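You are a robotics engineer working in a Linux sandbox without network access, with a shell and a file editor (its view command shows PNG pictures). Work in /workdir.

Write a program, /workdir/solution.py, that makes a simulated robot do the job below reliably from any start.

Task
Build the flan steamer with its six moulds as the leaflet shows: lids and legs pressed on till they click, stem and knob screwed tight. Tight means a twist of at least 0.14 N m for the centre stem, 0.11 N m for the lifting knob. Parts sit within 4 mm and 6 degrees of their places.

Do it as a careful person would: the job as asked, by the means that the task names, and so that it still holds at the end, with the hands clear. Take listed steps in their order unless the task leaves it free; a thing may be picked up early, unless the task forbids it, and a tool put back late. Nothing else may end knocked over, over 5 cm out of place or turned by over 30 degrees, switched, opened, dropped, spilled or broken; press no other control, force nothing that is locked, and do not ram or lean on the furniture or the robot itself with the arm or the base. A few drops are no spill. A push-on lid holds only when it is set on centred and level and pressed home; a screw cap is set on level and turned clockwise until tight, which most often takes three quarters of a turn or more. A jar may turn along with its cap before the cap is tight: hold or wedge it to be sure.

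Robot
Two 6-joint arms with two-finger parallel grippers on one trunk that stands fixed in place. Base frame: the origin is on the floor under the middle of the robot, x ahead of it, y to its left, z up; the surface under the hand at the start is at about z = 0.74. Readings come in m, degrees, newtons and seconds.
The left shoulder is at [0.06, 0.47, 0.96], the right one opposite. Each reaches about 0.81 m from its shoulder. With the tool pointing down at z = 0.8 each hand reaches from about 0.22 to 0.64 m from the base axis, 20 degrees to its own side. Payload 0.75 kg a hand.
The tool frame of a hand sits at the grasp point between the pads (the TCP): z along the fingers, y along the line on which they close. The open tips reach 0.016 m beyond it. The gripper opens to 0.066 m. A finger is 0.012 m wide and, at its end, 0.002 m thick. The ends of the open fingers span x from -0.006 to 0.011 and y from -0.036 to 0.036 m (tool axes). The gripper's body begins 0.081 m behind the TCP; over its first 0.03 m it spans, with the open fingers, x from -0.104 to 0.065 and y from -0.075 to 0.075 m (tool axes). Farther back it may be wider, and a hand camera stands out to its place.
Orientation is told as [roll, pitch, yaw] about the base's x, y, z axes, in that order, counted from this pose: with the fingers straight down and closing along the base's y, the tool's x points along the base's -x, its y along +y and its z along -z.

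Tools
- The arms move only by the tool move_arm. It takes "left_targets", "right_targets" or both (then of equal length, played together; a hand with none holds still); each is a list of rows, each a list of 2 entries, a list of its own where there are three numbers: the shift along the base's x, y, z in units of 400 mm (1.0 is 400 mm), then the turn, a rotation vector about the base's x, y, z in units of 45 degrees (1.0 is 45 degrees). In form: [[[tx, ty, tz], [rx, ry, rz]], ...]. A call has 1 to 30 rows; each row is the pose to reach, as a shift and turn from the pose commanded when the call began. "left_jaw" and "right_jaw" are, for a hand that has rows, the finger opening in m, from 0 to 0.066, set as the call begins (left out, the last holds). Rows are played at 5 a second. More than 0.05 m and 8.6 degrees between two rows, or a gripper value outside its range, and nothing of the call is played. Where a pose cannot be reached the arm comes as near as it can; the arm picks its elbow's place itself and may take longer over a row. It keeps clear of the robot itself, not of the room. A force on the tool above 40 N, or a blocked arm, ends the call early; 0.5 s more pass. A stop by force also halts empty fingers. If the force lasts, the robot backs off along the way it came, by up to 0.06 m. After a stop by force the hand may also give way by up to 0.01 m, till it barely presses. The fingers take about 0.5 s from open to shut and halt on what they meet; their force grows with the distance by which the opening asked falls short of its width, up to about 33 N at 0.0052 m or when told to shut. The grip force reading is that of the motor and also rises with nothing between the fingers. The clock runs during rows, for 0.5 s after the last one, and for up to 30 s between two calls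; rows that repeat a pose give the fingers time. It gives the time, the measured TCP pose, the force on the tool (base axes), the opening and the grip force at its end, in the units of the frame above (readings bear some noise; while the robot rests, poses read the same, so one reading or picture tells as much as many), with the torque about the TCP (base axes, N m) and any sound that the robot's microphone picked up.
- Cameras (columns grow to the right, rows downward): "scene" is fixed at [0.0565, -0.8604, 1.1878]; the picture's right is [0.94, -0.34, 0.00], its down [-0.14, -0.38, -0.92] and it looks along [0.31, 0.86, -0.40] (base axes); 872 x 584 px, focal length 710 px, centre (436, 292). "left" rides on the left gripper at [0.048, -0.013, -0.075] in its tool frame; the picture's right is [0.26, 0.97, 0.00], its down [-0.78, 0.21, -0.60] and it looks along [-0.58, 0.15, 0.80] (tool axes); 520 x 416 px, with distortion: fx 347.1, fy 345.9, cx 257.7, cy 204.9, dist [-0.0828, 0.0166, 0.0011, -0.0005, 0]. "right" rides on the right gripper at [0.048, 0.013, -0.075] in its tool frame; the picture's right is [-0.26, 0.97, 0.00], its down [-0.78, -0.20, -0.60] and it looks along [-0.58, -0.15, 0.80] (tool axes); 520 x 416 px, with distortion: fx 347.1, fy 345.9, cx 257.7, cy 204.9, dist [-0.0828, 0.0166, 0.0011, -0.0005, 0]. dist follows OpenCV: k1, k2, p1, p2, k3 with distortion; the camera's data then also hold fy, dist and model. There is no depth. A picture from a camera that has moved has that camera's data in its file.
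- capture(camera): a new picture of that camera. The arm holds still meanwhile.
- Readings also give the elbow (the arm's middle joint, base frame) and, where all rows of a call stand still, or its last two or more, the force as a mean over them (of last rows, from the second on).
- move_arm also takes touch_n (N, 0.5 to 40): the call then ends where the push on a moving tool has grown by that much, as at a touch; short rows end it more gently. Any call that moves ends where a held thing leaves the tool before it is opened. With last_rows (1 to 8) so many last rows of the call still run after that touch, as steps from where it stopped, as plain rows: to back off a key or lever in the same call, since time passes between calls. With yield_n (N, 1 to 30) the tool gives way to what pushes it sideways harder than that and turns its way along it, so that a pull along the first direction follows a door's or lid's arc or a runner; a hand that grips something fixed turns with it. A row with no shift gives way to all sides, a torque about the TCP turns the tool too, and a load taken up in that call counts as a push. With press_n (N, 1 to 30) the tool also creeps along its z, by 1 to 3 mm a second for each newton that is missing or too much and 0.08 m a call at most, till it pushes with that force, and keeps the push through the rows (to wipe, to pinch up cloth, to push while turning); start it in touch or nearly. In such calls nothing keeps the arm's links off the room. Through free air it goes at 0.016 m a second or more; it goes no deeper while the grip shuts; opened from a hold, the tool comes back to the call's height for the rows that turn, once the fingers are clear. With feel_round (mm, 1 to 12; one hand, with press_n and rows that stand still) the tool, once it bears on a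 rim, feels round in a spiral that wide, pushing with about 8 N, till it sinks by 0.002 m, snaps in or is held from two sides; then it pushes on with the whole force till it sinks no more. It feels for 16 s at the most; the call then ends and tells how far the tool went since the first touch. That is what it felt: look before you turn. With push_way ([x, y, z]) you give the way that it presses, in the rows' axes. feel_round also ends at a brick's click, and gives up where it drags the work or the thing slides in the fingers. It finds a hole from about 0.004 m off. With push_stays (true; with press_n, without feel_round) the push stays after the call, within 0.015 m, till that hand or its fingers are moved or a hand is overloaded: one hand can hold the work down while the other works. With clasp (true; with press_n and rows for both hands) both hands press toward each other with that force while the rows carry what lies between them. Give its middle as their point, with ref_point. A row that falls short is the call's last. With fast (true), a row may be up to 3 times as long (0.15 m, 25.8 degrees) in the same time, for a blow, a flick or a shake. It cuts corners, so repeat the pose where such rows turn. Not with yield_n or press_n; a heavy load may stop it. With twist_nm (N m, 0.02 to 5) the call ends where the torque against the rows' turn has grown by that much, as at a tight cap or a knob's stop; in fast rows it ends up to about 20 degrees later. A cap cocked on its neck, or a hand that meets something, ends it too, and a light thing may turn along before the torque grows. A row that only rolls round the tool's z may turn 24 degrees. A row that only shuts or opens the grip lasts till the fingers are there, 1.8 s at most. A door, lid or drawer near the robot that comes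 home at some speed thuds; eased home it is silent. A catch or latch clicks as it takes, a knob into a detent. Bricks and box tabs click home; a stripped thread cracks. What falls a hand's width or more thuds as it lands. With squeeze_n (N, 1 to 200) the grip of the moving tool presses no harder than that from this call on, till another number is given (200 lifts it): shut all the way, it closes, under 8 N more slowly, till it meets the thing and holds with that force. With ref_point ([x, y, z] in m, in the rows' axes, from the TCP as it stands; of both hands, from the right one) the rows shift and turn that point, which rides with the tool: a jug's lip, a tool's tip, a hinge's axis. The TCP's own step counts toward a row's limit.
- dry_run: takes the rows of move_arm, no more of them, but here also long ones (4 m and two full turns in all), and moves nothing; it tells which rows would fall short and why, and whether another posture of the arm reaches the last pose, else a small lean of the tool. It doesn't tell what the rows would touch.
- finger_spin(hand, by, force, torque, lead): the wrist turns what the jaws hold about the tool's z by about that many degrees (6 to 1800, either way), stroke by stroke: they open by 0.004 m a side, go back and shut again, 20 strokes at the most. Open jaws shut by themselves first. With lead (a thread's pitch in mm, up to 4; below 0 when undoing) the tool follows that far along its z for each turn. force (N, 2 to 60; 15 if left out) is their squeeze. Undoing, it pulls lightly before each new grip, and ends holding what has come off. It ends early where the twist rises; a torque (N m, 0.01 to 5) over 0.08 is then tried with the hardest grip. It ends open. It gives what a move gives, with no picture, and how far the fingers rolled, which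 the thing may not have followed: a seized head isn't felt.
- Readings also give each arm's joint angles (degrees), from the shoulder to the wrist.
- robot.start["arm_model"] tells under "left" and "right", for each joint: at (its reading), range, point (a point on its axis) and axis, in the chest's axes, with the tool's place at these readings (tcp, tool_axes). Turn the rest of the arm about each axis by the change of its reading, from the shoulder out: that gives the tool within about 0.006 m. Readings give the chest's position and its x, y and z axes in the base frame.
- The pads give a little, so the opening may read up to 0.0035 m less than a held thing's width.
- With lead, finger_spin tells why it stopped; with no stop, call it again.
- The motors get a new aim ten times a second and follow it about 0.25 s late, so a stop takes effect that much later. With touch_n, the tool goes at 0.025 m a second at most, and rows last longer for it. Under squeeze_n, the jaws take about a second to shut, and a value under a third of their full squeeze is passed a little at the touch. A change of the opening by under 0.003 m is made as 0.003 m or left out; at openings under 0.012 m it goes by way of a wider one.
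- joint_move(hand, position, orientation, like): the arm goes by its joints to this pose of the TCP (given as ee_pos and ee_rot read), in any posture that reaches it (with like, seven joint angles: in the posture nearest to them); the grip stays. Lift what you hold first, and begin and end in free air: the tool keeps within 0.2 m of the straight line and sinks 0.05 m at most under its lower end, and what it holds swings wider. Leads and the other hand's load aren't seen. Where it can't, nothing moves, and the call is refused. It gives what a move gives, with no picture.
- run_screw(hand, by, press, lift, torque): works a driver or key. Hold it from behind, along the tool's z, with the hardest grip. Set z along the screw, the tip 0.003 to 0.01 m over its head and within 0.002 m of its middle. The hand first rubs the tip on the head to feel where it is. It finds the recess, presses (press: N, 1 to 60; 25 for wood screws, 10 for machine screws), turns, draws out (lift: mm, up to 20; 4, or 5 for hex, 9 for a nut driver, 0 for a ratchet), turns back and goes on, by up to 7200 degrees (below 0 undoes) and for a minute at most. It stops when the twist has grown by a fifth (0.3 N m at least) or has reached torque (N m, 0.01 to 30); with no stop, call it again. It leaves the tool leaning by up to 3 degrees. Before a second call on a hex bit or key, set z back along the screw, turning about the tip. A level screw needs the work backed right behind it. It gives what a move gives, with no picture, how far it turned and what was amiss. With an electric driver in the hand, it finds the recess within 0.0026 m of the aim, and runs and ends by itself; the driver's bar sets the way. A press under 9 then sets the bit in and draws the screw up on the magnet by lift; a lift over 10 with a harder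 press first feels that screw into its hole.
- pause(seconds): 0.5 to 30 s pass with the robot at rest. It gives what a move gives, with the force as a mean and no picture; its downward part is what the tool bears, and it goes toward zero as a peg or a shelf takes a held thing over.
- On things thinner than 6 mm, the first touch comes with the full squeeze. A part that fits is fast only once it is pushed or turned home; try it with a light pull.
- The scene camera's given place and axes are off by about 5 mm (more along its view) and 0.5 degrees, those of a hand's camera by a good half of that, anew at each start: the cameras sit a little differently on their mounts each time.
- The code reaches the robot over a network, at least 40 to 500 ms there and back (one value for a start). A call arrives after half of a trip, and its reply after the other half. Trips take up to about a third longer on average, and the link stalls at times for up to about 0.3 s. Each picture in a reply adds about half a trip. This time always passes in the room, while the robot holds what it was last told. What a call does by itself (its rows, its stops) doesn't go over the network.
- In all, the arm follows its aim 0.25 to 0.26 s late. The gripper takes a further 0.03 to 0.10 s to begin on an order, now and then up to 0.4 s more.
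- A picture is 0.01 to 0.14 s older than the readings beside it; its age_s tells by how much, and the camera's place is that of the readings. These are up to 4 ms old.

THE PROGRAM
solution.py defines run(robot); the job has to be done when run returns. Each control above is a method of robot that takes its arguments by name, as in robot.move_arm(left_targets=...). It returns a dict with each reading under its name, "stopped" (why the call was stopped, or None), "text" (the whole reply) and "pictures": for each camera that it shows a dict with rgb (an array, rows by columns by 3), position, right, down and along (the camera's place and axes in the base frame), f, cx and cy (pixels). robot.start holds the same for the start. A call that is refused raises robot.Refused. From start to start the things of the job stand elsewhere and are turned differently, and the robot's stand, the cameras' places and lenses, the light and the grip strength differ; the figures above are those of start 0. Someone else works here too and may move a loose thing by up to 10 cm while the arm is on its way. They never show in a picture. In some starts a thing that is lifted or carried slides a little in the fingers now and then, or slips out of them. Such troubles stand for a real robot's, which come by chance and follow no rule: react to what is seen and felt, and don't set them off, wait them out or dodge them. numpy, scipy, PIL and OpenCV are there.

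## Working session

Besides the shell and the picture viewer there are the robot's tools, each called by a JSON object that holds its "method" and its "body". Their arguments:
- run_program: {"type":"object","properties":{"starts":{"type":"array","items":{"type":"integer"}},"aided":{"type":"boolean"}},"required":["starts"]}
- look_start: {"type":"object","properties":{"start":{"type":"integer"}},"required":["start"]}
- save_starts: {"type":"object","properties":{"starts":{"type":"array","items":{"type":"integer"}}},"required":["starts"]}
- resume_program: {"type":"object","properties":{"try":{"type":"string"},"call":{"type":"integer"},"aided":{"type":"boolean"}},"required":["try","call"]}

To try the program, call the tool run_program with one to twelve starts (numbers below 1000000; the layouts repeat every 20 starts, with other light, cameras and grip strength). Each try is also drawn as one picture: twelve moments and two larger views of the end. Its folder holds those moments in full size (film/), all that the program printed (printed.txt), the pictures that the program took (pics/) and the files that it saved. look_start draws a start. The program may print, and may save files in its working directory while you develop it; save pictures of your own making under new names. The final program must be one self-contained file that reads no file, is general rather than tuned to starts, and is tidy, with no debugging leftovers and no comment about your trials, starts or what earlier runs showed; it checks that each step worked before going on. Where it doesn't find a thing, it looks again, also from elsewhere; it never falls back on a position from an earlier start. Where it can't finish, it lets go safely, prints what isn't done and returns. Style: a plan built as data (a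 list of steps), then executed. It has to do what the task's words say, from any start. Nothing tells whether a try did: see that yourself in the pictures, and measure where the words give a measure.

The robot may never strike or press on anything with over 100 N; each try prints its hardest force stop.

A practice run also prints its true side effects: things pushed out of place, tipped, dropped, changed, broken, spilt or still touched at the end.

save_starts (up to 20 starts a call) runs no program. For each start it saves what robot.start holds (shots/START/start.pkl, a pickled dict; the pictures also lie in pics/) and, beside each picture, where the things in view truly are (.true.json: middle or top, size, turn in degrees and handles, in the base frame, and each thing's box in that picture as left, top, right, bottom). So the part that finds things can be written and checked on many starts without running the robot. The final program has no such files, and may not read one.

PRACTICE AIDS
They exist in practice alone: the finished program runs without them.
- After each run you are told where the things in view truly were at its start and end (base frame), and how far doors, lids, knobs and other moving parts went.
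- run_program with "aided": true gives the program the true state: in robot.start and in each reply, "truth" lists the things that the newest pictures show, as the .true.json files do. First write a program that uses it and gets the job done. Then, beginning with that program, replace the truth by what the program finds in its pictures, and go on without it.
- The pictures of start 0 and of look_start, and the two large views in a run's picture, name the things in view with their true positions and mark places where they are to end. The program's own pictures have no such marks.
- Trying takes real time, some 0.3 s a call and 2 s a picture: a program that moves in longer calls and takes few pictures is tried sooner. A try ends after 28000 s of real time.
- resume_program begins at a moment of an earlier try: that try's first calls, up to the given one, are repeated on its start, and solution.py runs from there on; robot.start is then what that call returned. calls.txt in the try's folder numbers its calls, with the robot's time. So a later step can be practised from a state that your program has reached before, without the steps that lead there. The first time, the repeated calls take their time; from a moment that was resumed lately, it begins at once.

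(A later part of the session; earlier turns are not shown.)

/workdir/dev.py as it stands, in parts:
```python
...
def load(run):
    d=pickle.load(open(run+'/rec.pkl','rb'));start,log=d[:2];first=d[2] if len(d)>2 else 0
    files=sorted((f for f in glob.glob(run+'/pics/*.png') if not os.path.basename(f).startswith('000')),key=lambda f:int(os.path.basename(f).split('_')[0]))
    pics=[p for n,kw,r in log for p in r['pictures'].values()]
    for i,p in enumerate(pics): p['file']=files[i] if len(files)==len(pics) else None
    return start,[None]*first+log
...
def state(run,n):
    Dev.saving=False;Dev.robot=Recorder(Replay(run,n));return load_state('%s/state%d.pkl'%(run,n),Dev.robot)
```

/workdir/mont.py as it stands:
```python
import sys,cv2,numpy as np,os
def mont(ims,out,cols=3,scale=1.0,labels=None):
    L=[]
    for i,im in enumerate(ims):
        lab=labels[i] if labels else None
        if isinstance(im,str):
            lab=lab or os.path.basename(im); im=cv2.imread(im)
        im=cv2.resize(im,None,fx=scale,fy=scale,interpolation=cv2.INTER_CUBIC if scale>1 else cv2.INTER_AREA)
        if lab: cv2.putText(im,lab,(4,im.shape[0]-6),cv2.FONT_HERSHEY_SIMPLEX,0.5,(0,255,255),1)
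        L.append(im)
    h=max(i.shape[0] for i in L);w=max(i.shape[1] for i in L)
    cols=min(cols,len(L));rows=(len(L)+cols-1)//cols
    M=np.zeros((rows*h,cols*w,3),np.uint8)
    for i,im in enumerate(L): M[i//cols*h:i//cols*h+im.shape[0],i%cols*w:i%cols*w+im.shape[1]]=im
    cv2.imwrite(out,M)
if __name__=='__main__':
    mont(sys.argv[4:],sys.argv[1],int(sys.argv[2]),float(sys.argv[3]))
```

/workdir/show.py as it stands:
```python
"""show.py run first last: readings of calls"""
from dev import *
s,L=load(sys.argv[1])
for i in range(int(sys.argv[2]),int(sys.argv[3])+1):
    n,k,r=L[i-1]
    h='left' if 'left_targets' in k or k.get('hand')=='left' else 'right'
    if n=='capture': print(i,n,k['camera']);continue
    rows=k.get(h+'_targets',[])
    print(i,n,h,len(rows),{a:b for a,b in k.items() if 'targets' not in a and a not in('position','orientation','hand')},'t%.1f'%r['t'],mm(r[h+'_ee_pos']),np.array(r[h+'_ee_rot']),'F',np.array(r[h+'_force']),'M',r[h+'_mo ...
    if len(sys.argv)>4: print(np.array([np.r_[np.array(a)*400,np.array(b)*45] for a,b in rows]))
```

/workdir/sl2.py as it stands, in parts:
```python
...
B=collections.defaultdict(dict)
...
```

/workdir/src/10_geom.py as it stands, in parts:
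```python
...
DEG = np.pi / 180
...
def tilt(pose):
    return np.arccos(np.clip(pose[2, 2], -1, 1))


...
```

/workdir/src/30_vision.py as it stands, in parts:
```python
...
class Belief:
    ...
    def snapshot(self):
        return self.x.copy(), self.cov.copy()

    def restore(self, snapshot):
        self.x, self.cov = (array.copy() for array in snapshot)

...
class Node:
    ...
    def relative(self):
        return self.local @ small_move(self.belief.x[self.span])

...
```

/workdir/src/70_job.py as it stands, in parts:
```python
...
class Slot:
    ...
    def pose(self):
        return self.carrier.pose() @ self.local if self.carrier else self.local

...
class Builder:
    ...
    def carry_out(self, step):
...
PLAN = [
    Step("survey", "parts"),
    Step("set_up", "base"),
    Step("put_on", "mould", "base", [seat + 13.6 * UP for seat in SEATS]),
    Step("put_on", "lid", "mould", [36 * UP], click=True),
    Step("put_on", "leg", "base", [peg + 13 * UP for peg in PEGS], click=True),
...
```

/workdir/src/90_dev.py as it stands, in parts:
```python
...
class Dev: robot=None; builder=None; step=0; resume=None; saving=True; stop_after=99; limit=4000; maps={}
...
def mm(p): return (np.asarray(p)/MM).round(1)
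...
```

```bash
cd /workdir && sed -n 301,600p src/70_job.py
```

```text
                if planner.best_grip(part, laid, spot) is not None:
                    yield Slot(None, laid)
        else:
            shared = any(self.nearer_arm(other.place()) is not arm for other in self.room.loose(part.kind))
            yield from sorted(slots, key=lambda slot: arm.distance(slot.place()), reverse=not shared)
            with contextlib.suppress(Trouble):
                if part.kind != "stem" and norm((spot := self.handy_spot(arm, part))[:3, 3] - part.place()) > 0.03:
                    yield Slot(None, spot)

    def next_move(self, kind, slots):
        """An arm, a part, a grip, and the place that the grip suits."""
        for lenient in (False, True):
            for part, arm in self.choices(kind):
                planner = Planner(self.room, arm, part, lenient)
                for place in self.places_for(part, planner, slots):
                    if (grip := planner.best_grip(part, part.pose(), place.pose())) is not None:
                        return arm, part, grip, place
        raise Trouble(f"there is no way to take a {kind} to its place")

    def fetch(self, kind, slots):
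        """Takes up a part of the kind with a grip that suits one of the slots, which it gives."""
        for _ in range(3 + COUNTS[kind]):
            arm, part, grip, place = self.next_move(kind, slots)
            self.use(arm)
            self.take(part, grip)
            if place in slots:
                return place
            self.set_down(place.pose())
        raise Trouble(f"no {kind} can be taken to its place")

    def insert(self, slot):
        """Brings the held part into its place, by sight, and feels and sees that it went in."""
        arm, part = self.arm, self.arm.load
        hold, planner = HOLDS[part.kind], Planner(self.room, arm, part, lenient=True)

        def goal(height, nudge=np.zeros(3)):
            pose = shifted(slot.pose(), height * MM * UP) @ inverse(part.relative())
            return shifted(pose, rot_z(bearing(pose[:3, 0])) @ nudge)

        def look():
            view = arm.look()
            self.sight_load(view)
            return self.sight_steamer(view)

        def height():
            return ((part.place() - slot.place())[2] + tilt(part.pose()) * part.shape.radius) / MM

        self.travel(planner.within_reach(goal(hold.entries[0] + 22)))
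        arm.take_aim()
        seen = look()
        for entry in hold.entries:
            depth = max(entry - 6, hold.rest - 1.5)
            inside = (entry + max(depth, hold.rest)) / 2
            for nudge in NUDGES:
                if planner.strain(goal(entry + 4)) == np.inf:
                    raise Trouble(f"the {part.kind} has turned too far in the fingers")
                arm.go(goal(entry + 4), 0.008, free=False)
                if not look() and not seen:
                    self.find_steamer()
                    raise Trouble("the steamer was not where it had been")
                tip = part.relative()[:3, 3]
                arm.settle(goal(entry + 3, nudge), tip, 0.7 * MM, entry == hold.entries[0])
                arm.sink(stirring(goal(0, nudge), entry, depth, hold.stir), tip)
                if height() > inside and arm.push < TOUCH and not arm.clicks:
                    arm.sink(stirring(goal(-min(height() - depth, 5), nudge), entry, depth, hold.stir), tip)
                look()
                if arm.clicks or height() < inside and norm((part.place() - slot.place())[:2]) < 3.5 * MM:
                    break
            else:
                raise Trouble(f"the {part.kind} does not go in")
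        if depth > hold.rest:
            arm.go(goal(hold.rest - 1.5), 0.003, rest=2, free=False)

    def press(self, most):
        """Pushes down harder and harder till there is a click, and keeps the hand from drifting aside."""
        arm, start, pull = self.arm, self.arm.reading, np.zeros(3)
        for force in range(6, 48, 3):
            drift = (arm.reading - start)[:3, 3]
            pull = pull - 0.4 * drift * (1, 1, 0)
            if arm.clicks or arm.push > most or drift[2] < -10 * MM or not arm.bear_down(force, 2, shifted(start, pull)):
                break
        arm.bear_down(0, 4)

    def press_pin(self, leg):
        """Pushes a leg with the fingertips on its shoulder, as it would slide through a grip on its side."""
        arm, hold = self.arm, HOLDS["pin"]
        axes = inverse(leg.pose())[:3, :3] @ arm.pose()[:3, :3]
        turn = bearing(axes[:, 1]) - np.pi / 2
        grip = grip_pose(hold, turn, np.arcsin(axes[:, 2] @ rot_z(turn)[:, 0]))
        arm.go(leg.pose() @ grip, 0.008)
        self.sight_steamer(arm.look())
        arm.settle(leg.pose() @ grip, np.zeros(3), 0.8 * MM)
        self.close_on(hold)
        self.press(hold.press)
        arm.set_jaw(hold.opening * MM)
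        if not arm.clicks:
            raise Trouble("the leg did not click")

    def check_seated(self, part, local):
        """Looks whether a part that was let go sits in its place."""
        view = self.arm.look()
        self.sight_steamer(view, part)
        for sigmas in (np.zeros(6), part.doubt(4, 4, 6, 4)):
            if (self.sight(view, [part], sigmas, need=0.5, tries=60) or 0) >= 0.5:
                off = inverse(local) @ part.relative()
                if norm(off[:2, 3]) < 2.5 * MM and abs(off[2, 3]) < 2.5 * MM and tilt(off) < 4 * DEG:
                    return
                break
        raise Trouble(f"the {part.kind} does not sit in its place")

    # -------- the kinds of step

    def set_up(self, step):
        """Stands the base where both arms can work on it."""
        room = self.room
        right, left = (arm.distance(MAP) for arm in self.arms)
        allowed = ((room.in_table > 0.05) & (room.in_tray < -0.087) & (room.gaps(room.base) > 0.09)
                   & (MAP[..., 0] > STAND_EDGE[0] + 0.135))
        spot = room.best_spot(allowed, np.maximum(right + 0.03, left) + 3 * np.maximum(np.minimum(left, right) - 0.55, 0))
        if not self.arm.load:
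            self.fetch("base", [Slot(None, spot)])
        self.set_down(spot)
        self.in_work = None

    def open_slots(self, step):
        steamer = self.room.steamer()
        slots = [Slot(carrier, frame(np.multiply(place, MM))) for carrier in steamer if carrier.kind == step.carrier
                 for place in step.places]
        return [slot for slot in slots
                if not any(part.kind == step.kind and norm(part.place() - slot.place()) < 0.012 for part in steamer)]

    def put_on(self, step):
        """Fills the step's places; a part that is to click is pressed home."""
        hold = HOLDS[step.kind]
        while slots := self.open_slots(step):
            slot = slots[0] if self.arm.load else self.fetch(step.kind, slots)
            arm, part = self.arm, self.arm.load
            slot = Slot(slot.carrier, slot.local @ self.turn_for(slot.pose()))
            arm.clicks = 0
            try:
                self.insert(slot)
                if step.click:
                    self.press(hold.press)
            except Trouble:
                if not (step.click and arm.clicks):
                    raise
            if step.click and not arm.clicks and part.kind != "leg":
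                raise Trouble(f"the {part.kind} did not click")
            local = slot.local if step.click else shifted(slot.local, hold.rest * MM * UP)
            self.let_go(slot.carrier, local, part.doubt(0.6, 0.7, 0.4, 1))
            if step.click and not arm.clicks:
                self.press_pin(part)
            self.rise(0.035)
            if not step.click:
                self.check_seated(part, local)
            self.in_work = None

    def creep(self, need):
        """Turns on in small steps; tells whether the twist rose well over what is needed."""
        arm, twists_felt = self.arm, [0, 0]
        arm.bear_down(9)
        while arm.tool.q[5] < 167 * DEG and len(twists_felt) < 48 and max(twists_felt) < 2 * need:
            arm.roll(2 * DEG, 2 * DEG, 2)
            twists_felt.append(arm.twist - WRIST_FRICTION)
        return max(twists_felt) >= 2 * need or len(twists_felt) >= 48 and sorted(twists_felt)[-3] > 1.4 * need

    def tighten(self, step):
        """Screws a part down, stroke by stroke, bearing on it so that the steamer does not turn along."""
        part, hold = next(part for part in self.room.steamer() if part.kind == step.kind), HOLDS[step.kind]

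        def upright(arm):
            """The grip from straight above that leaves the wrist the longest stroke."""
            stand = frame(part.place(), rot_z(bearing(part.pose()[:, 0])))
            poses = [stand @ grip_pose(hold, turn, 0, 0) for turn in TURNS[::3]]
            return min(poses, key=lambda pose: abs(arm.tool.reading_for(pose)[5] + 140 * DEG))

        self.use(max(self.arms, key=lambda arm: min(arm.tool.reading_for(upright(arm))[2], 40 * DEG)))
        arm = self.arm
        self.travel(Planner(self.room, arm).within_reach(shifted(upright(arm), 0.04 * UP)), hold.opening * MM)
        for stroke in range(12):
            view = arm.look()
            self.sight_steamer(view, part)
            self.sight(view, [part], part.doubt(0.4, 0.7, 0.3, 6), need=0.5)
            arm.roll(arm.tool.reading_for(upright(arm))[5] - arm.tool.q[5] + 1e-6, 20 * DEG)
            arm.settle(upright(arm), np.zeros(3), 0.7 * MM)
            self.close_on(hold)
            arm.bear_down(9)
            start = arm.tool.q[5]
            tight = not arm.roll(160 * DEG - start, 11 * DEG, twist_nm=0.1) and self.creep(step.twist)
            if tight and part.relative()[2, 3] > (step.places[0][2] + 0.75 * hold.rest) * MM:
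                print(f"The {part.kind} jams above its place and is turned back.")
                arm.roll(-160 * DEG - arm.tool.q[5], 11 * DEG)
                tight = False
            part.local = part.local @ frame(rotation=rot_z(start - arm.tool.q[5]))
            part.put(part.parent, part.relative(), part.doubt(0.4, 0.8, 0.3, 3))
            arm.bear_down(0)
            arm.set_jaw(hold.opening * MM)
            if tight:
                self.rise(0.04)
                return
        raise Trouble(f"the {part.kind} does not get tight")

    # -------- when something goes wrong

    def recover(self):
        """Frees the hand, so that the part in work is taken anew, and finds what has just been lost."""
        arm, part = self.arm, self.in_work
        if arm.has_dropped():
            self.room.forget(part)
            arm.load = None
        elif part and isinstance(part.parent, Part):
            part.put(None, part.pose(), part.doubt(2, 1, 1, 2))
        if not arm.load:
            arm.set_jaw(arm.width + 0.016)
        self.rise(0.03)
        if arm.load and part.kind != "base" and (part.kind != "stem" or self.attempt % 2):
            self.put_aside()
        for part in list(self.room.lost):
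            if part.kind in self.room.last_seen and not arm.load:
                self.search(part.kind, [self.room.last_seen[part.kind]])

    def carry_out(self, step):
        for self.attempt in range(ATTEMPTS):
            try:
                return getattr(self, step.action)(step)
            except Trouble as trouble:
                print(f"{step.action} {step.kind}: {trouble}")
            for _ in range(2):
                with contextlib.suppress(Trouble):
                    self.recover()
                    break
        raise DeadEnd(f"{ATTEMPTS} attempts failed")

    def stand_back(self):
        """Sets down whatever is held and takes the hand clear."""
        with contextlib.suppress(Trouble):
            if self.arm.load:
                self.put_aside()
        with contextlib.suppress(Trouble):
            self.travel(hand_pose(self.arm, *REST))


# ---------------------------------------------------------------- the job, as the leaflet shows it

class Step(NamedTuple):
    action: str  # the method of Builder that does it
    kind: str
    carrier: str = None  # the kind of part that it goes on
    places: list = ()  # its places on each such part, in mm
    click: bool = False
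    twist: float = 0.0  # in N m


PLAN = [
    Step("survey", "parts"),
    Step("set_up", "base"),
    Step("put_on", "mould", "base", [seat + 13.6 * UP for seat in SEATS]),
    Step("put_on", "lid", "mould", [36 * UP], click=True),
    Step("put_on", "leg", "base", [peg + 13 * UP for peg in PEGS], click=True),
    Step("put_on", "shelf", "base", [81 * UP]),
    Step("put_on", "stem", "base", [14.4 * UP]),
    Step("tighten", "stem", "base", [14.4 * UP], twist=0.14),
    Step("put_on", "mould", "shelf", [seat + 3.6 * UP for seat in SEATS]),
    Step("put_on", "lid", "mould", [36 * UP], click=True),
    Step("put_on", "knob", "stem", [147 * UP]),
    Step("tighten", "knob", "stem", [147 * UP], twist=0.11),
]


def run(robot):
    builder, to_do = Builder(robot), list(PLAN)
    try:
        while to_do:
            builder.carry_out(to_do[0])
            to_do.pop(0)
        print("The steamer is built.")
    except DeadEnd as reason:
        print(f"Stopped: {reason}. Not done:", ", ".join(f"{step.action} {step.kind}" for step in to_do))
    finally:
        builder.stand_back()
```

```bash
cd /workdir && cat runs/039_start64/log.txt | cut -c1-200 | head -75; cat src/90_dev.py
```

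```text
 334  579s SEARCH stem [ 471.9 -372.   743.9]
  #336 move_arm   heard: thud, thud
 341  594s ===== put_on stem cpu 78
 341  594s take stem right [ 352.4 -363.4  756. ] yaw 16 lean 0 LIES 16 tilt 90 grip 90
 344  629s    sight stem 1 s3.0 0.82 [ 353.6 -364.1  755.6]
 346  631s    sight stem 1 s0.7 0.72 [ 353.7 -363.8  755.6]
 346  631s   settled [ 0.1 -0.3  0.4] q [19 35 98  2 46  4]
 347  633s   closed 22.2
  #348 move_arm STOP stopped in row 5 (right hand): the held thing left the tool; the commanded pose is now the measured one stopped in row 5 (right hand): the held thing left the tool; the commanded 
put_on stem: a part slipped out
 351  638s SEARCH stem [ 353.1 -364.   781.3]
 358  654s take stem right [ 352.4 -356.8  755.3] yaw 15 lean 0 LIES 15 tilt 90 grip 90
 361  690s    sight stem 1 s3.0 0.81 [ 353.2 -358.9  756. ]
 363  692s    sight stem 1 s0.7 0.76 [ 353.3 -359.1  755.8]
 366  696s   settled [0.8 0.2 0.7] q [19 35 98  2 46  5]
 367  697s   closed 22.2
 368  699s  set_down [ 465.3 -226.   755.8] tilt 90
 370  705s    sight stem 1 s0.1 0.79 [128.1   0.8  13.1]
 375  712s    sight stem 1 s3.0 0.82 [ 467.  -225.8  755.8]
 375  712s take stem right [ 467.  -225.8  755.8] yaw 74 lean 15 LIES -106 tilt 90 grip 75
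 378  721s    sight stem 1 s3.0 0.85 [ 467.3 -226.4  755.5]
 380  723s    sight stem 1 s0.7 0.73 [ 466.8 -226.3  755.6]
 381  725s   settled [ 0.2 -0.3 -0.2] q [ 12  27 117  28  31 -82]
 382  726s   closed 22.2
 383  727s  set_down [ 426. -264.  744.] tilt 0
 386  735s    sight stem 1 s0.1 0.80 [-117.2    1.    44.7]
 391  742s    sight stem 1 s3.0 0.83 [ 426.7 -266.3  744.3]
 391  742s take stem right [ 426.7 -266.3  744.3] yaw 30 lean -0 
 393  749s    sight stem 1 s3.0 0.86 [ 426.7 -267.5  744.2]
 395  751s    sight stem 1 s0.7 0.80 [ 427.1 -267.4  744. ]
 395  751s   settled [-0.5  0.1 -0.2] q [29 21 99  2 60  0]
 396  752s   closed 22.9
 397  754s  insert [357.4 -22.  753.7] yaw 30 lean -0
 400  758s    sight stem 1 s0.1 0.05 [  2.1  -0.1 127.1]
 400  758s    sight stem 1 s3.0 0.17 [  2.1  -0.1 127.1]
 400  758s    sight stem 1 s2.5 0.14 [  2.1  -0.1 127.1]
 400  758s    sight stem 1 s3.0 0.28 [  2.   -0.1 135.1]
 400  758s    sight stem 1 s3.0 0.37 [  2.   -0.1 143.1]
 400  758s    sight stem 1 s3.0 0.29 [  2.   -0.1 151.1]
 400  758s    sight stem 1 s3.0 0.32 [  2.   -0.1 159.1]
 400  758s    sight base 11 s2.0 0.67 [351.9 -17.2 739.1]
 402  768s    sight stem 1 s0.1 0.09 [  2.1  -0.1 127.1]
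 402  768s    sight stem 1 s3.0 0.17 [  2.1  -0.1 127.1]
 402  768s    sight stem 1 s2.5 0.26 [  2.1  -0.1 127.1]
 402  768s    sight stem 1 s3.0 0.32 [  2.   -0.1 135.1]
 402  768s    sight stem 1 s3.0 0.41 [  2.   -0.1 143.1]
 402  768s    sight stem 1 s3.0 0.25 [  2.   -0.1 151.1]
 402  768s    sight stem 1 s3.0 0.08 [  2.   -0.1 159.1]
 402  768s    sight base 11 s2.0 0.68 [351.  -17.3 738.9]
 406  782s   settled [-0.2 -0.5  0.5] q [57 41 43  2 95  2]
 407  789s   sunk [3.6 3.4 8.8] push 15.1
 408  789s    sight stem 1 s0.1 0.07 [  2.1  -0.1 127.1]
 408  789s    sight stem 1 s3.0 0.00 [  2.1  -0.1 127.1]
 408  789s    sight stem 1 s2.5 0.03 [  2.1  -0.1 127.1]
 408  789s    sight stem 1 s3.0 0.01 [  2.   -0.1 135.1]
 408  789s    sight stem 1 s3.0 0.40 [  2.   -0.1 143.1]
 408  789s    sight stem 1 s3.0 0.05 [  2.   -0.1 151.1]
 408  789s    sight stem 1 s3.0 0.34 [  2.   -0.1 159.1]
 408  789s    sight base 11 s2.0 0.69 [350.9 -17.1 738.8]
 410  800s    sight stem 1 s0.1 0.04 [  2.1  -0.1 127.1]
 410  800s    sight stem 1 s3.0 0.04 [  2.1  -0.1 127.1]
 410  800s    sight stem 1 s2.5 0.05 [  2.1  -0.1 127.1]
 410  800s    sight stem 1 s3.0 0.32 [  2.   -0.1 135.1]
 410  800s    sight stem 1 s3.0 0.00 [  2.   -0.1 143.1]
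 410  800s    sight stem 1 s3.0 0.12 [  2.   -0.1 151.1]
 410  800s    sight stem 1 s3.0 0.08 [  2.   -0.1 159.1]
 410  800s    sight base 11 s2.0 0.67 [350.6 -17.2 738.8]
 412  812s   settled [ 0.7 -0.1  0.1] q [57 41 44  2 94  2]
 413  818s   sunk [3.2 2.5 8.4] push 14.6
 414  818s    sight stem 1 s0.1 0.05 [  2.1  -0.1 127.1]
 414  818s    sight stem 1 s3.0 0.00 [  2.1  -0.1 127.1]
 414  818s    sight stem 1 s2.5 0.13 [  2.1  -0.1 127.1]
 414  818s    sight stem 1 s3.0 0.66 [ 32.4  -3.  148.3]
 414  818s    sight base 11 s2.0 0.79 [350.9 -16.8 738.8]
 416  825s    sight stem 1 s0.1 0.37 [ 32.4  -3.  148.3]
# ---------------------------------------------------------------- DEV ONLY
import pickle, time, traceback, os, functools
np.set_printoptions(precision=1,suppress=True,linewidth=190)
class Recorder:
    def __init__(s, robot):
        s.robot=robot; s.start=robot.start; s.Refused=robot.Refused; s.log=[]; s.n=0; s.t=0; s.truth=None; s.first=0
    def __getattr__(s, name):
        def call(**kw):
            r=getattr(s.robot,name)(**kw); s.n+=1; s.t=r.get('t',s.t)
            q=dict(r); q['pictures']={c:{**p,'rgb':cv2.imencode('.webp',np.asarray(p['rgb']),[cv2.IMWRITE_WEBP_QUALITY,90])[1]} for c,p in r.get('pictures',{}).items()}
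            s.log.append((name,dict(kw),q))
            extra=[l for l in r['text'].split('\n') if not l.startswith(('t:','left_','right_','chest','taken')) and "joints allow" not in l and not l.startswith("stops so far")]
            if extra or r['stopped']: print('  #%d'%s.n,name,'STOP' if r['stopped'] else '',r['stopped'] or '',' | '.join(extra)[:200])
            return r
        return call
    def save(s):
        pickle.dump(({**s.start,'pictures':{}},s.log,s.first),open('rec.pkl','wb'))
def draw(view,parts,others=None,k=1,crop=None,flip=True):
    im=cv2.resize(np.ascontiguousarray(view.rgb[...,::-1]),None,fx=k,fy=k,interpolation=cv2.INTER_CUBIC);U=[]
    for c in cv2.findContours((view.clear<.5).astype(np.uint8),cv2.RETR_LIST,cv2.CHAIN_APPROX_SIMPLE)[0]: cv2.polylines(im,[(c*k).astype(np.int32)],True,(0,0,160))
    for p in parts:
        o=outline(view,p,parts if others is None else others,3.0)
        if len(o[0])==0: continue
        uv=(view.project(apply(p.pose(),o[0]))+.5)*k-.5;U.append(uv)
        for u in uv.round().astype(int):
            if 0<=u[0]<im.shape[1] and 0<=u[1]<im.shape[0]: im[u[1]:u[1]+1+(k>2),u[0]:u[0]+1+(k>2)]=(0,255,0)
    if crop and U:
        U=np.vstack(U);c=(U.min(0)+U.max(0))/2
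        im=cv2.getRectSubPix(im,crop,(float(round(c[0])),float(round(c[1]))))
    return im[::-1,::-1].copy() if flip else im
class Dev: robot=None; builder=None; step=0; resume=None; saving=True; stop_after=99; limit=4000; maps={}
def _ids():
    d={id(v):('g',k) for k,v in globals().items() if isinstance(v,type) and v.__module__==Arm.__module__}
    d.update({id(v):('s',k) for k,v in SHAPES.items()}); d[id(Dev.robot)]=('r',0)
    r=Dev.builder.room
    if True: d[id(r.in_tray)]=('m',0); d[id(r.in_table)]=('m',1)
    return d
def save_state():
    if not Dev.saving: return
    ids=_ids()
    class P(pickle.Pickler):
        def persistent_id(s,o): return ids.get(id(o))
    r=Dev.builder.room
    if r.in_tray is not None and not os.path.exists('maps.pkl'): pickle.dump((r.in_tray,r.in_table),open('maps.pkl','wb'))
    with open('state%d.pkl'%Dev.robot.n,'wb') as f: P(f).dump((Dev.builder,Dev.step,Dev.robot.n))
def load_state(path,robot):
    maps=pickle.load(open(os.path.dirname(path)+'/maps.pkl','rb'))
    class U(pickle.Unpickler):
        def persistent_load(s,i): return {'g':lambda:globals()[i[1]],'s':lambda:SHAPES[i[1]],'r':lambda:robot,'m':lambda:maps[i[1]]}[i[0]]()
    Dev.builder,Dev.step,robot.n=U(open(path,'rb')).load(); robot.first=robot.n
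    Dev.builder.room.__dict__.setdefault('pins',[])
    return Dev.builder
def say(*a): print('%4d %4.0fs'%(Dev.robot.n,Dev.robot.t),*a,flush=True)
def hook(cls,name,before=None,after=None):
    f=getattr(cls,name)
    @functools.wraps(f)
    def g(*a,**k):
        if before and Dev.robot: before(*a,**k)
        r=f(*a,**k)
        if after and Dev.robot: after(r,*a,**k)
        return r
    setattr(cls,name,g)
def mm(p): return (np.asarray(p)/MM).round(1)
def grip_text(part,grip):
    a=(part.pose()@grip)[:3,:3];yaw=bearing(a[:,1])-np.pi/2
    return 'yaw %.0f lean %.0f'%(wrap(yaw)/DEG,np.arcsin(a[:,2]@rot_z(yaw)[:,0])/DEG)
def _step(b,step):
    Dev.step=[i for i,s in enumerate(PLAN) if s is step][0]; say('=====',step.action,step.kind,'cpu %.0f'%time.process_time())
    if Dev.step>Dev.stop_after: raise Trouble('dev stop')
    if Dev.step: save_state()
def _look(v,arm):
    v.n=Dev.robot.n
    if Dev.robot.t>Dev.limit: raise KeyboardInterrupt
def _sight(r,b,view,parts,sig,*a,**k):
    say('   sight',parts[0].kind,len(parts),'s%.1f'%(sig[0]/MM),None if r is None else '%.2f'%r,mm(parts[0].relative()[:3,3]))
    if Dev.saving: cv2.imwrite('v%04d.jpg'%view.n,draw(view,[p for p in b.room.parts if p in parts or p is b.arm.load or p.rides_on(b.room.base)],b.room.parts))
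def _parts(r,b,*a):
    for k in COUNTS: print('   ',k,*[(p.place()[:2]/MM).round().astype(int) for p in b.room.parts if p.kind==k])
    print('    lost',[p.kind for p in b.room.lost],'leaflet',mm(b.room.leaflet[0][:2,3]),'%.0f %.2f'%(bearing(b.room.leaflet[0][:,0])/DEG,b.room.leaflet[1]))
hook(Builder,'__init__',after=lambda r,b,*a:setattr(Dev,'builder',b))
hook(Builder,'carry_out',_step)
hook(Arm,'look',after=_look)
hook(Builder,'sight',after=_sight)
hook(Builder,'survey',after=_parts)
hook(Builder,'fetch',lambda b,*a:save_state())
hook(Builder,'search',lambda b,kind,spots:say('SEARCH',kind,mm(spots[0]) if len(spots) else None))
hook(Builder,'take',lambda b,part,grip:say('take',part.kind,b.arm.hand,mm(part.place()),grip_text(part,grip),'LIES %.0f tilt %.0f grip %.0f'%(bearing(part.pose()[:,2])/DEG,tilt(part.pose())/DEG,180-tilt(grip)/DEG) if part.lies() else ''))
hook(Builder,'close_on',after=lambda r,b,h:say('  closed %.1f'%(b.arm.width/MM)))
hook(Builder,'insert',lambda b,slot:say(' insert',mm(slot.place()),grip_text(b.arm.load,inverse(b.arm.load.relative()))),
     lambda r,b,slot:say('  in',mm(b.arm.load.place()-slot.place()),'tilt %.1f'%(tilt(b.arm.load.pose())/DEG),'push %.1f'%b.arm.push))
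hook(Builder,'set_down',lambda b,spot:say(' set_down',mm(spot[:3,3]),'tilt %.0f'%(tilt(spot)/DEG)))
hook(Arm,'settle',after=lambda r,a,pose,point,*k:say('  settled',mm(apply(a.pose(),point)-apply(pose,point)),'q',(a.tool.q/DEG).round().astype(int)))
hook(Arm,'sink',after=lambda r,a,poses,point:say('  sunk',mm(apply(a.pose(),point)-apply(poses[-1],point)),'push %.1f'%a.push))
hook(Arm,'bear_down',after=lambda r,a,force,*k:force and say('   bear %d push %.1f'%(force,a.push),mm(a.pose()[:3,3])))
hook(Arm,'roll',after=lambda r,a,by,*k,**kw:say('   roll %.0f q6 %.0f twist %.2f push %.0f z %.1f'%(by/DEG,a.tool.q[5]/DEG,a.twist,a.push,a.pose()[2,3]/MM)))
hook(Builder,'check_seated',after=lambda r,b,part,local:say('  seated',mm((inverse(local)@part.relative())[:3,3])))
final_run=run
def run(robot):
    Dev.robot=robot=Recorder(robot)
    with open('log.txt','w') as f, contextlib.redirect_stdout(f):
        try:
            if Dev.resume:
                b=load_state(Dev.resume,robot)
                try:
                    for step in PLAN[Dev.step:]: b.carry_out(step)
                    print('The steamer is built.')
                finally: b.stand_back()
            else: final_run(robot)
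        except BaseException: traceback.print_exc(file=f)
        say('END cpu %.0f'%time.process_time())
    L=[l[:90] for l in open('log.txt').read().splitlines() if not l.startswith(' ') and not l[:1].isdigit()]
    print('\n'.join(L if len(L)<8 else L[:4]+['...%d'%len(L)]+L[-3:]))
    if Dev.saving: robot.save()
```

```bash
cd /workdir; ls runs/039_start64 | head -50 | tr '\n' ' '; python mont.py tmp/m.png 3 1 runs/039_start64/v0395.jpg runs/039_start64/v0400.jpg runs/039_start64/v0402.jpg runs/039_start64/v0410.jpg runs/039_start64/v0414.jpg runs/039_start64/v0416.jpg; python show.py runs/039_start64 396 400 | cut -c1-200
```

```text
calls.txt film film.png log.txt maps.pkl pics printed.txt rec.pkl solution.py state341.pkl state358.pkl v0344.jpg v0346.jpg v0361.jpg v0363.jpg v0370.jpg v0375.jpg v0378.jpg v0380.jpg v0386.jpg v0391.jpg v0393.jpg v0395.jpg v0400.jpg v0402.jpg v0408.jpg v0410.jpg v0414.jpg v0416.jpg v0422.jpg v0424.jpg v0428.jpg v0433.jpg 396 move_arm right 2 {'right_jaw': 0.0} t752.1 [ 429.7 -259.5  870.7] [ 1.6 -0.6 27.7] F [-0.2  0.3  0.7] M [0.1, -0.09, -0.04] w22.9 q [29 21 99  2 60  0]
397 move_arm right 5 {} t753.7 [ 429.9 -260.1  894.9] [ 1.5 -0.3 27.8] F [ 0.2  0.3 -5.8] M [0.1, -0.15, 0.01] w22.9 q [29 19 97  2 64  0]
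398 move_arm right 15 {} t757.4 [354.8 -14.7 992.9] [ 1.7 -0.7 57.6] F [ -9.1 -13.7  -6.3] M [0.18, -0.03, -0.01] w23.1 q [56 42 39  2 98 -1]
399 joint_move right 0 {'like': [56.4, 41.6, 0.0, 39.2, 1.8, 98.5, -1.0]} t758.2 [354.8 -14.5 994.8] [ 1.7 -0.9 57.6] F [2.9 5.7 3. ] M [-0.12, 0.1, -0.04] w23.1 q [56 42 39  2 99 -1]
400 capture right
```

View /workdir/tmp/m.png

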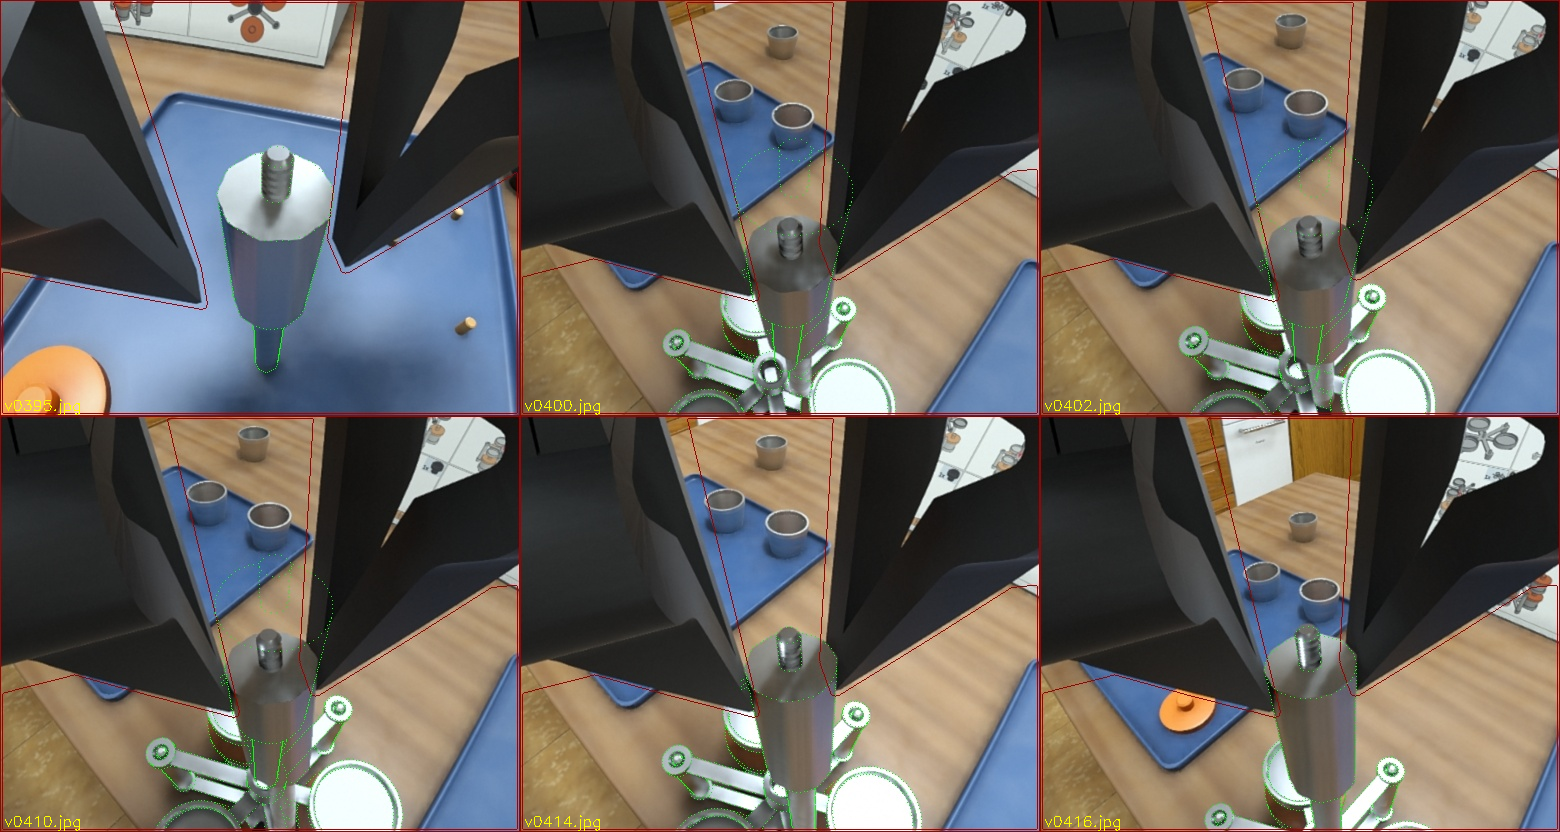

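```bash
cd /workdir && cat dev.py; cat sl2.py | head -40; cat ed.py
```

```text
import glob,pickle,sys,time,json,os
for f in sorted(glob.glob('/workdir/src/*.py')): exec(compile(open(f).read(),f,'exec'))
from mont import mont
def load(run):
    d=pickle.load(open(run+'/rec.pkl','rb'));start,log=d[:2];first=d[2] if len(d)>2 else 0
    files=sorted((f for f in glob.glob(run+'/pics/*.png') if not os.path.basename(f).startswith('000')),key=lambda f:int(os.path.basename(f).split('_')[0]))
    pics=[p for n,kw,r in log for p in r['pictures'].values()]
    for i,p in enumerate(pics): p['file']=files[i] if len(files)==len(pics) else None
    return start,[None]*first+log
def unpack(r):
    return {**r,'pictures':{c:{**p,'rgb':cv2.imread(p['file'])[...,::-1].copy() if p['file'] else cv2.imdecode(p['rgb'],1)} for c,p in r['pictures'].items()}}
def truth(s):
    T={};K={'steamer base':'base','pudding mould':'mould','mould lid':'lid','steamer shelf':'shelf','shelf leg':'leg'}
    for f in glob.glob('/workdir/shots/%d/pics/*.true.json'%(s%20)):
        for t in json.load(open(f))['things']: T[tuple(t['centre'])]=(K.get(t['name'],t['name']),np.array(t['centre']),t['yaw'])
    T=list(T.values());l=max([t[1] for t in T if t[0]=='leg'],key=lambda p:p[0])
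    return T+[('leg',l+(-.07,0,0),0),('stem',l+(-.12,-.045,0),0),('knob',l+(-.141,.017,0),0)]
class Replay:
    """Gives the recorded replies in order."""
    class Refused(Exception): pass
    def __init__(s,run,n=0): s.start,s.log=load(run);s.i=n
    def __getattr__(s,name):
        def call(**kw):
            if s.i>=len(s.log) or s.log[s.i][0]!=name: raise KeyboardInterrupt('replay parts at %d'%s.i)
            s.i+=1;return unpack(s.log[s.i-1][2])
        return call
def state(run,n):
    Dev.saving=False;Dev.robot=Recorder(Replay(run,n));return load_state('%s/state%d.pkl'%(run,n),Dev.robot)
import glob,re,collections,numpy as np,sys
B=collections.defaultdict(dict)
for f in sorted(glob.glob('runs/029_*/log.txt')+glob.glob('runs/031_*/log.txt')):
    last=None
    for l in open(f):
        m=re.match(r'\s*(\d+)\s+\d+s\s+sight (\w+) 1 s(\S+) (\S+)',l)
        if not m: last=None if 'sight' not in l else last; continue
        n,k,s,v=m.groups();v=0 if v=='None' else float(v)
        if s=='0.1': last=(f[5:16],n,k);B[k][last]=v
        elif last and last[1:]==(n,k): B[k][last]=max(v,B[k][last])
for k,d in B.items():
    a=np.array(list(d.values()));print(k,len(a),np.percentile(a,[0,1,5,25,50]).round(2),collections.Counter(x[0] for x,v in d.items() if v<.5))
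def sub(f,a,b,n=1):
    s=open(f).read();assert s.count(a)>=1,(f,a);assert n==0 or s.count(a)==n,(f,a,s.count(a));open(f,'w').write(s.replace(a,b))
G,S,V,F,A,R,P,J,D=['/workdir/src/'+n+'.py' for n in '10_geom 20_shapes 30_vision 35_finding 40_arm 50_room 60_planning 70_job 90_dev'.split()]
```

```bash
cd /workdir && cat > w1.py <<'EOF'
# offline: replay run 039 to the first unseen slide, then test sight_load on the views 400, 402, 408, 410
from dev import *
import io,copy
run='/workdir/runs/039_start64'
b=state(run,358)
class Stop(BaseException): pass
orig=Builder.sight_load
def sl(self,view):
    if Dev.robot.n in (400,402,408,410):
        known,held=self.belief.snapshot(),self.arm.load.local
        t=time.process_time()
        with contextlib.redirect_stdout(sys.__stdout__): orig(self,view)
        p=self.arm.load
        print('view',Dev.robot.n,mm(p.relative()[:3,3]),'tilt %.1f'%(tilt(p.pose())/DEG),'cpu %.1f'%(time.process_time()-t),file=sys.__stdout__)
        self.belief.restore(known);p.local=held
        if Dev.robot.n==410: raise Stop
    elif Dev.robot.n<400: orig(self,view)
Builder.sight_load=sl
try:
    with contextlib.redirect_stdout(io.StringIO()): b.carry_out(PLAN[Dev.step])
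except (Stop,KeyboardInterrupt) as e: print('end',repr(e),Dev.robot.n)
EOF
timeout 500 python w1.py 2>&1 | tail -40
```

```text
 400  758s    sight stem 1 s0.1 0.05 [  2.1  -0.1 127.1]
 400  758s    sight stem 1 s3.0 0.17 [  2.1  -0.1 127.1]
 400  758s    sight stem 1 s2.5 0.14 [  2.1  -0.1 127.1]
 400  758s    sight stem 1 s3.0 0.28 [  2.   -0.1 135.1]
 400  758s    sight stem 1 s3.0 0.37 [  2.   -0.1 143.1]
 400  758s    sight stem 1 s3.0 0.29 [  2.   -0.1 151.1]
 400  758s    sight stem 1 s3.0 0.32 [  2.   -0.1 159.1]
view 400 [  2.1  -0.1 127.1] tilt 0.4 cpu 22.3
 402  768s    sight stem 1 s0.1 0.09 [  2.1  -0.1 127.1]
 402  768s    sight stem 1 s3.0 0.17 [  2.1  -0.1 127.1]
 402  768s    sight stem 1 s2.5 0.26 [  2.1  -0.1 127.1]
 402  768s    sight stem 1 s3.0 0.32 [  2.   -0.1 135.1]
 402  768s    sight stem 1 s3.0 0.66 [ 19.4  -5.7 150.8]
view 402 [ 19.4  -5.7 150.8] tilt 7.1 cpu 14.8
 408  789s    sight stem 1 s0.1 0.07 [  2.1  -0.1 127.1]
 408  789s    sight stem 1 s3.0 0.00 [  2.1  -0.1 127.1]
 408  789s    sight stem 1 s2.5 0.03 [  2.1  -0.1 127.1]
 408  789s    sight stem 1 s3.0 0.42 [  2.   -0.1 135.1]
 408  789s    sight stem 1 s3.0 0.40 [  2.   -0.1 143.1]
 408  789s    sight stem 1 s3.0 0.05 [  2.   -0.1 151.1]
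 408  789s    sight stem 1 s3.0 0.34 [  2.   -0.1 159.1]
view 408 [  2.1  -0.1 127.1] tilt 1.1 cpu 27.7
 410  800s    sight stem 1 s0.1 0.04 [  2.1  -0.1 127.1]
 410  800s    sight stem 1 s3.0 0.04 [  2.1  -0.1 127.1]
 410  800s    sight stem 1 s2.5 0.05 [  2.1  -0.1 127.1]
 410  800s    sight stem 1 s3.0 0.32 [  2.   -0.1 135.1]
 410  800s    sight stem 1 s3.0 0.00 [  2.   -0.1 143.1]
 410  800s    sight stem 1 s3.0 0.12 [  2.   -0.1 151.1]
 410  800s    sight stem 1 s3.0 0.08 [  2.   -0.1 159.1]
view 410 [  2.1  -0.1 127.1] tilt 0.2 cpu 27.2
end Stop() 410
```

```bash
cd /workdir && sed -i "s#glob.glob('runs/029_\*/log.txt')+glob.glob('runs/031_\*/log.txt')#sum((glob.glob('runs/%s_*/log.txt'%r) for r in sys.argv[1:]),[])#" sl2.py && cat >> sl2.py <<'EOF'
print([(x[0],x[1],x[2],v) for d in B.values() for x,v in d.items() if v<.5])
EOF
python sl2.py 034 038 | cut -c1-2500; ls runs/034_start76/pics 2>/dev/null | wc -l; du -sh runs; df -h /workdir | tail -1
```

```text
base 13 [0.46 0.46 0.47 0.7  0.74] Counter({'034_start78': 1, '034_start98': 1})
mould 189 [0.59 0.64 0.72 0.8  0.83] Counter()
lid 203 [0.57 0.59 0.66 0.72 0.74] Counter()
leg 101 [0.56 0.59 0.61 0.71 0.75] Counter()
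shelf 33 [0.69 0.69 0.7  0.76 0.78] Counter()
stem 64 [0.53 0.56 0.59 0.63 0.65] Counter()
knob 38 [0.54 0.54 0.57 0.65 0.67] Counter()
[('034_start78', '52', 'base', 0.46), ('034_start98', '52', 'base', 0.48)]
316
2.1G	runs
/dev/vda        252G  3.6G   78G   5% /
```

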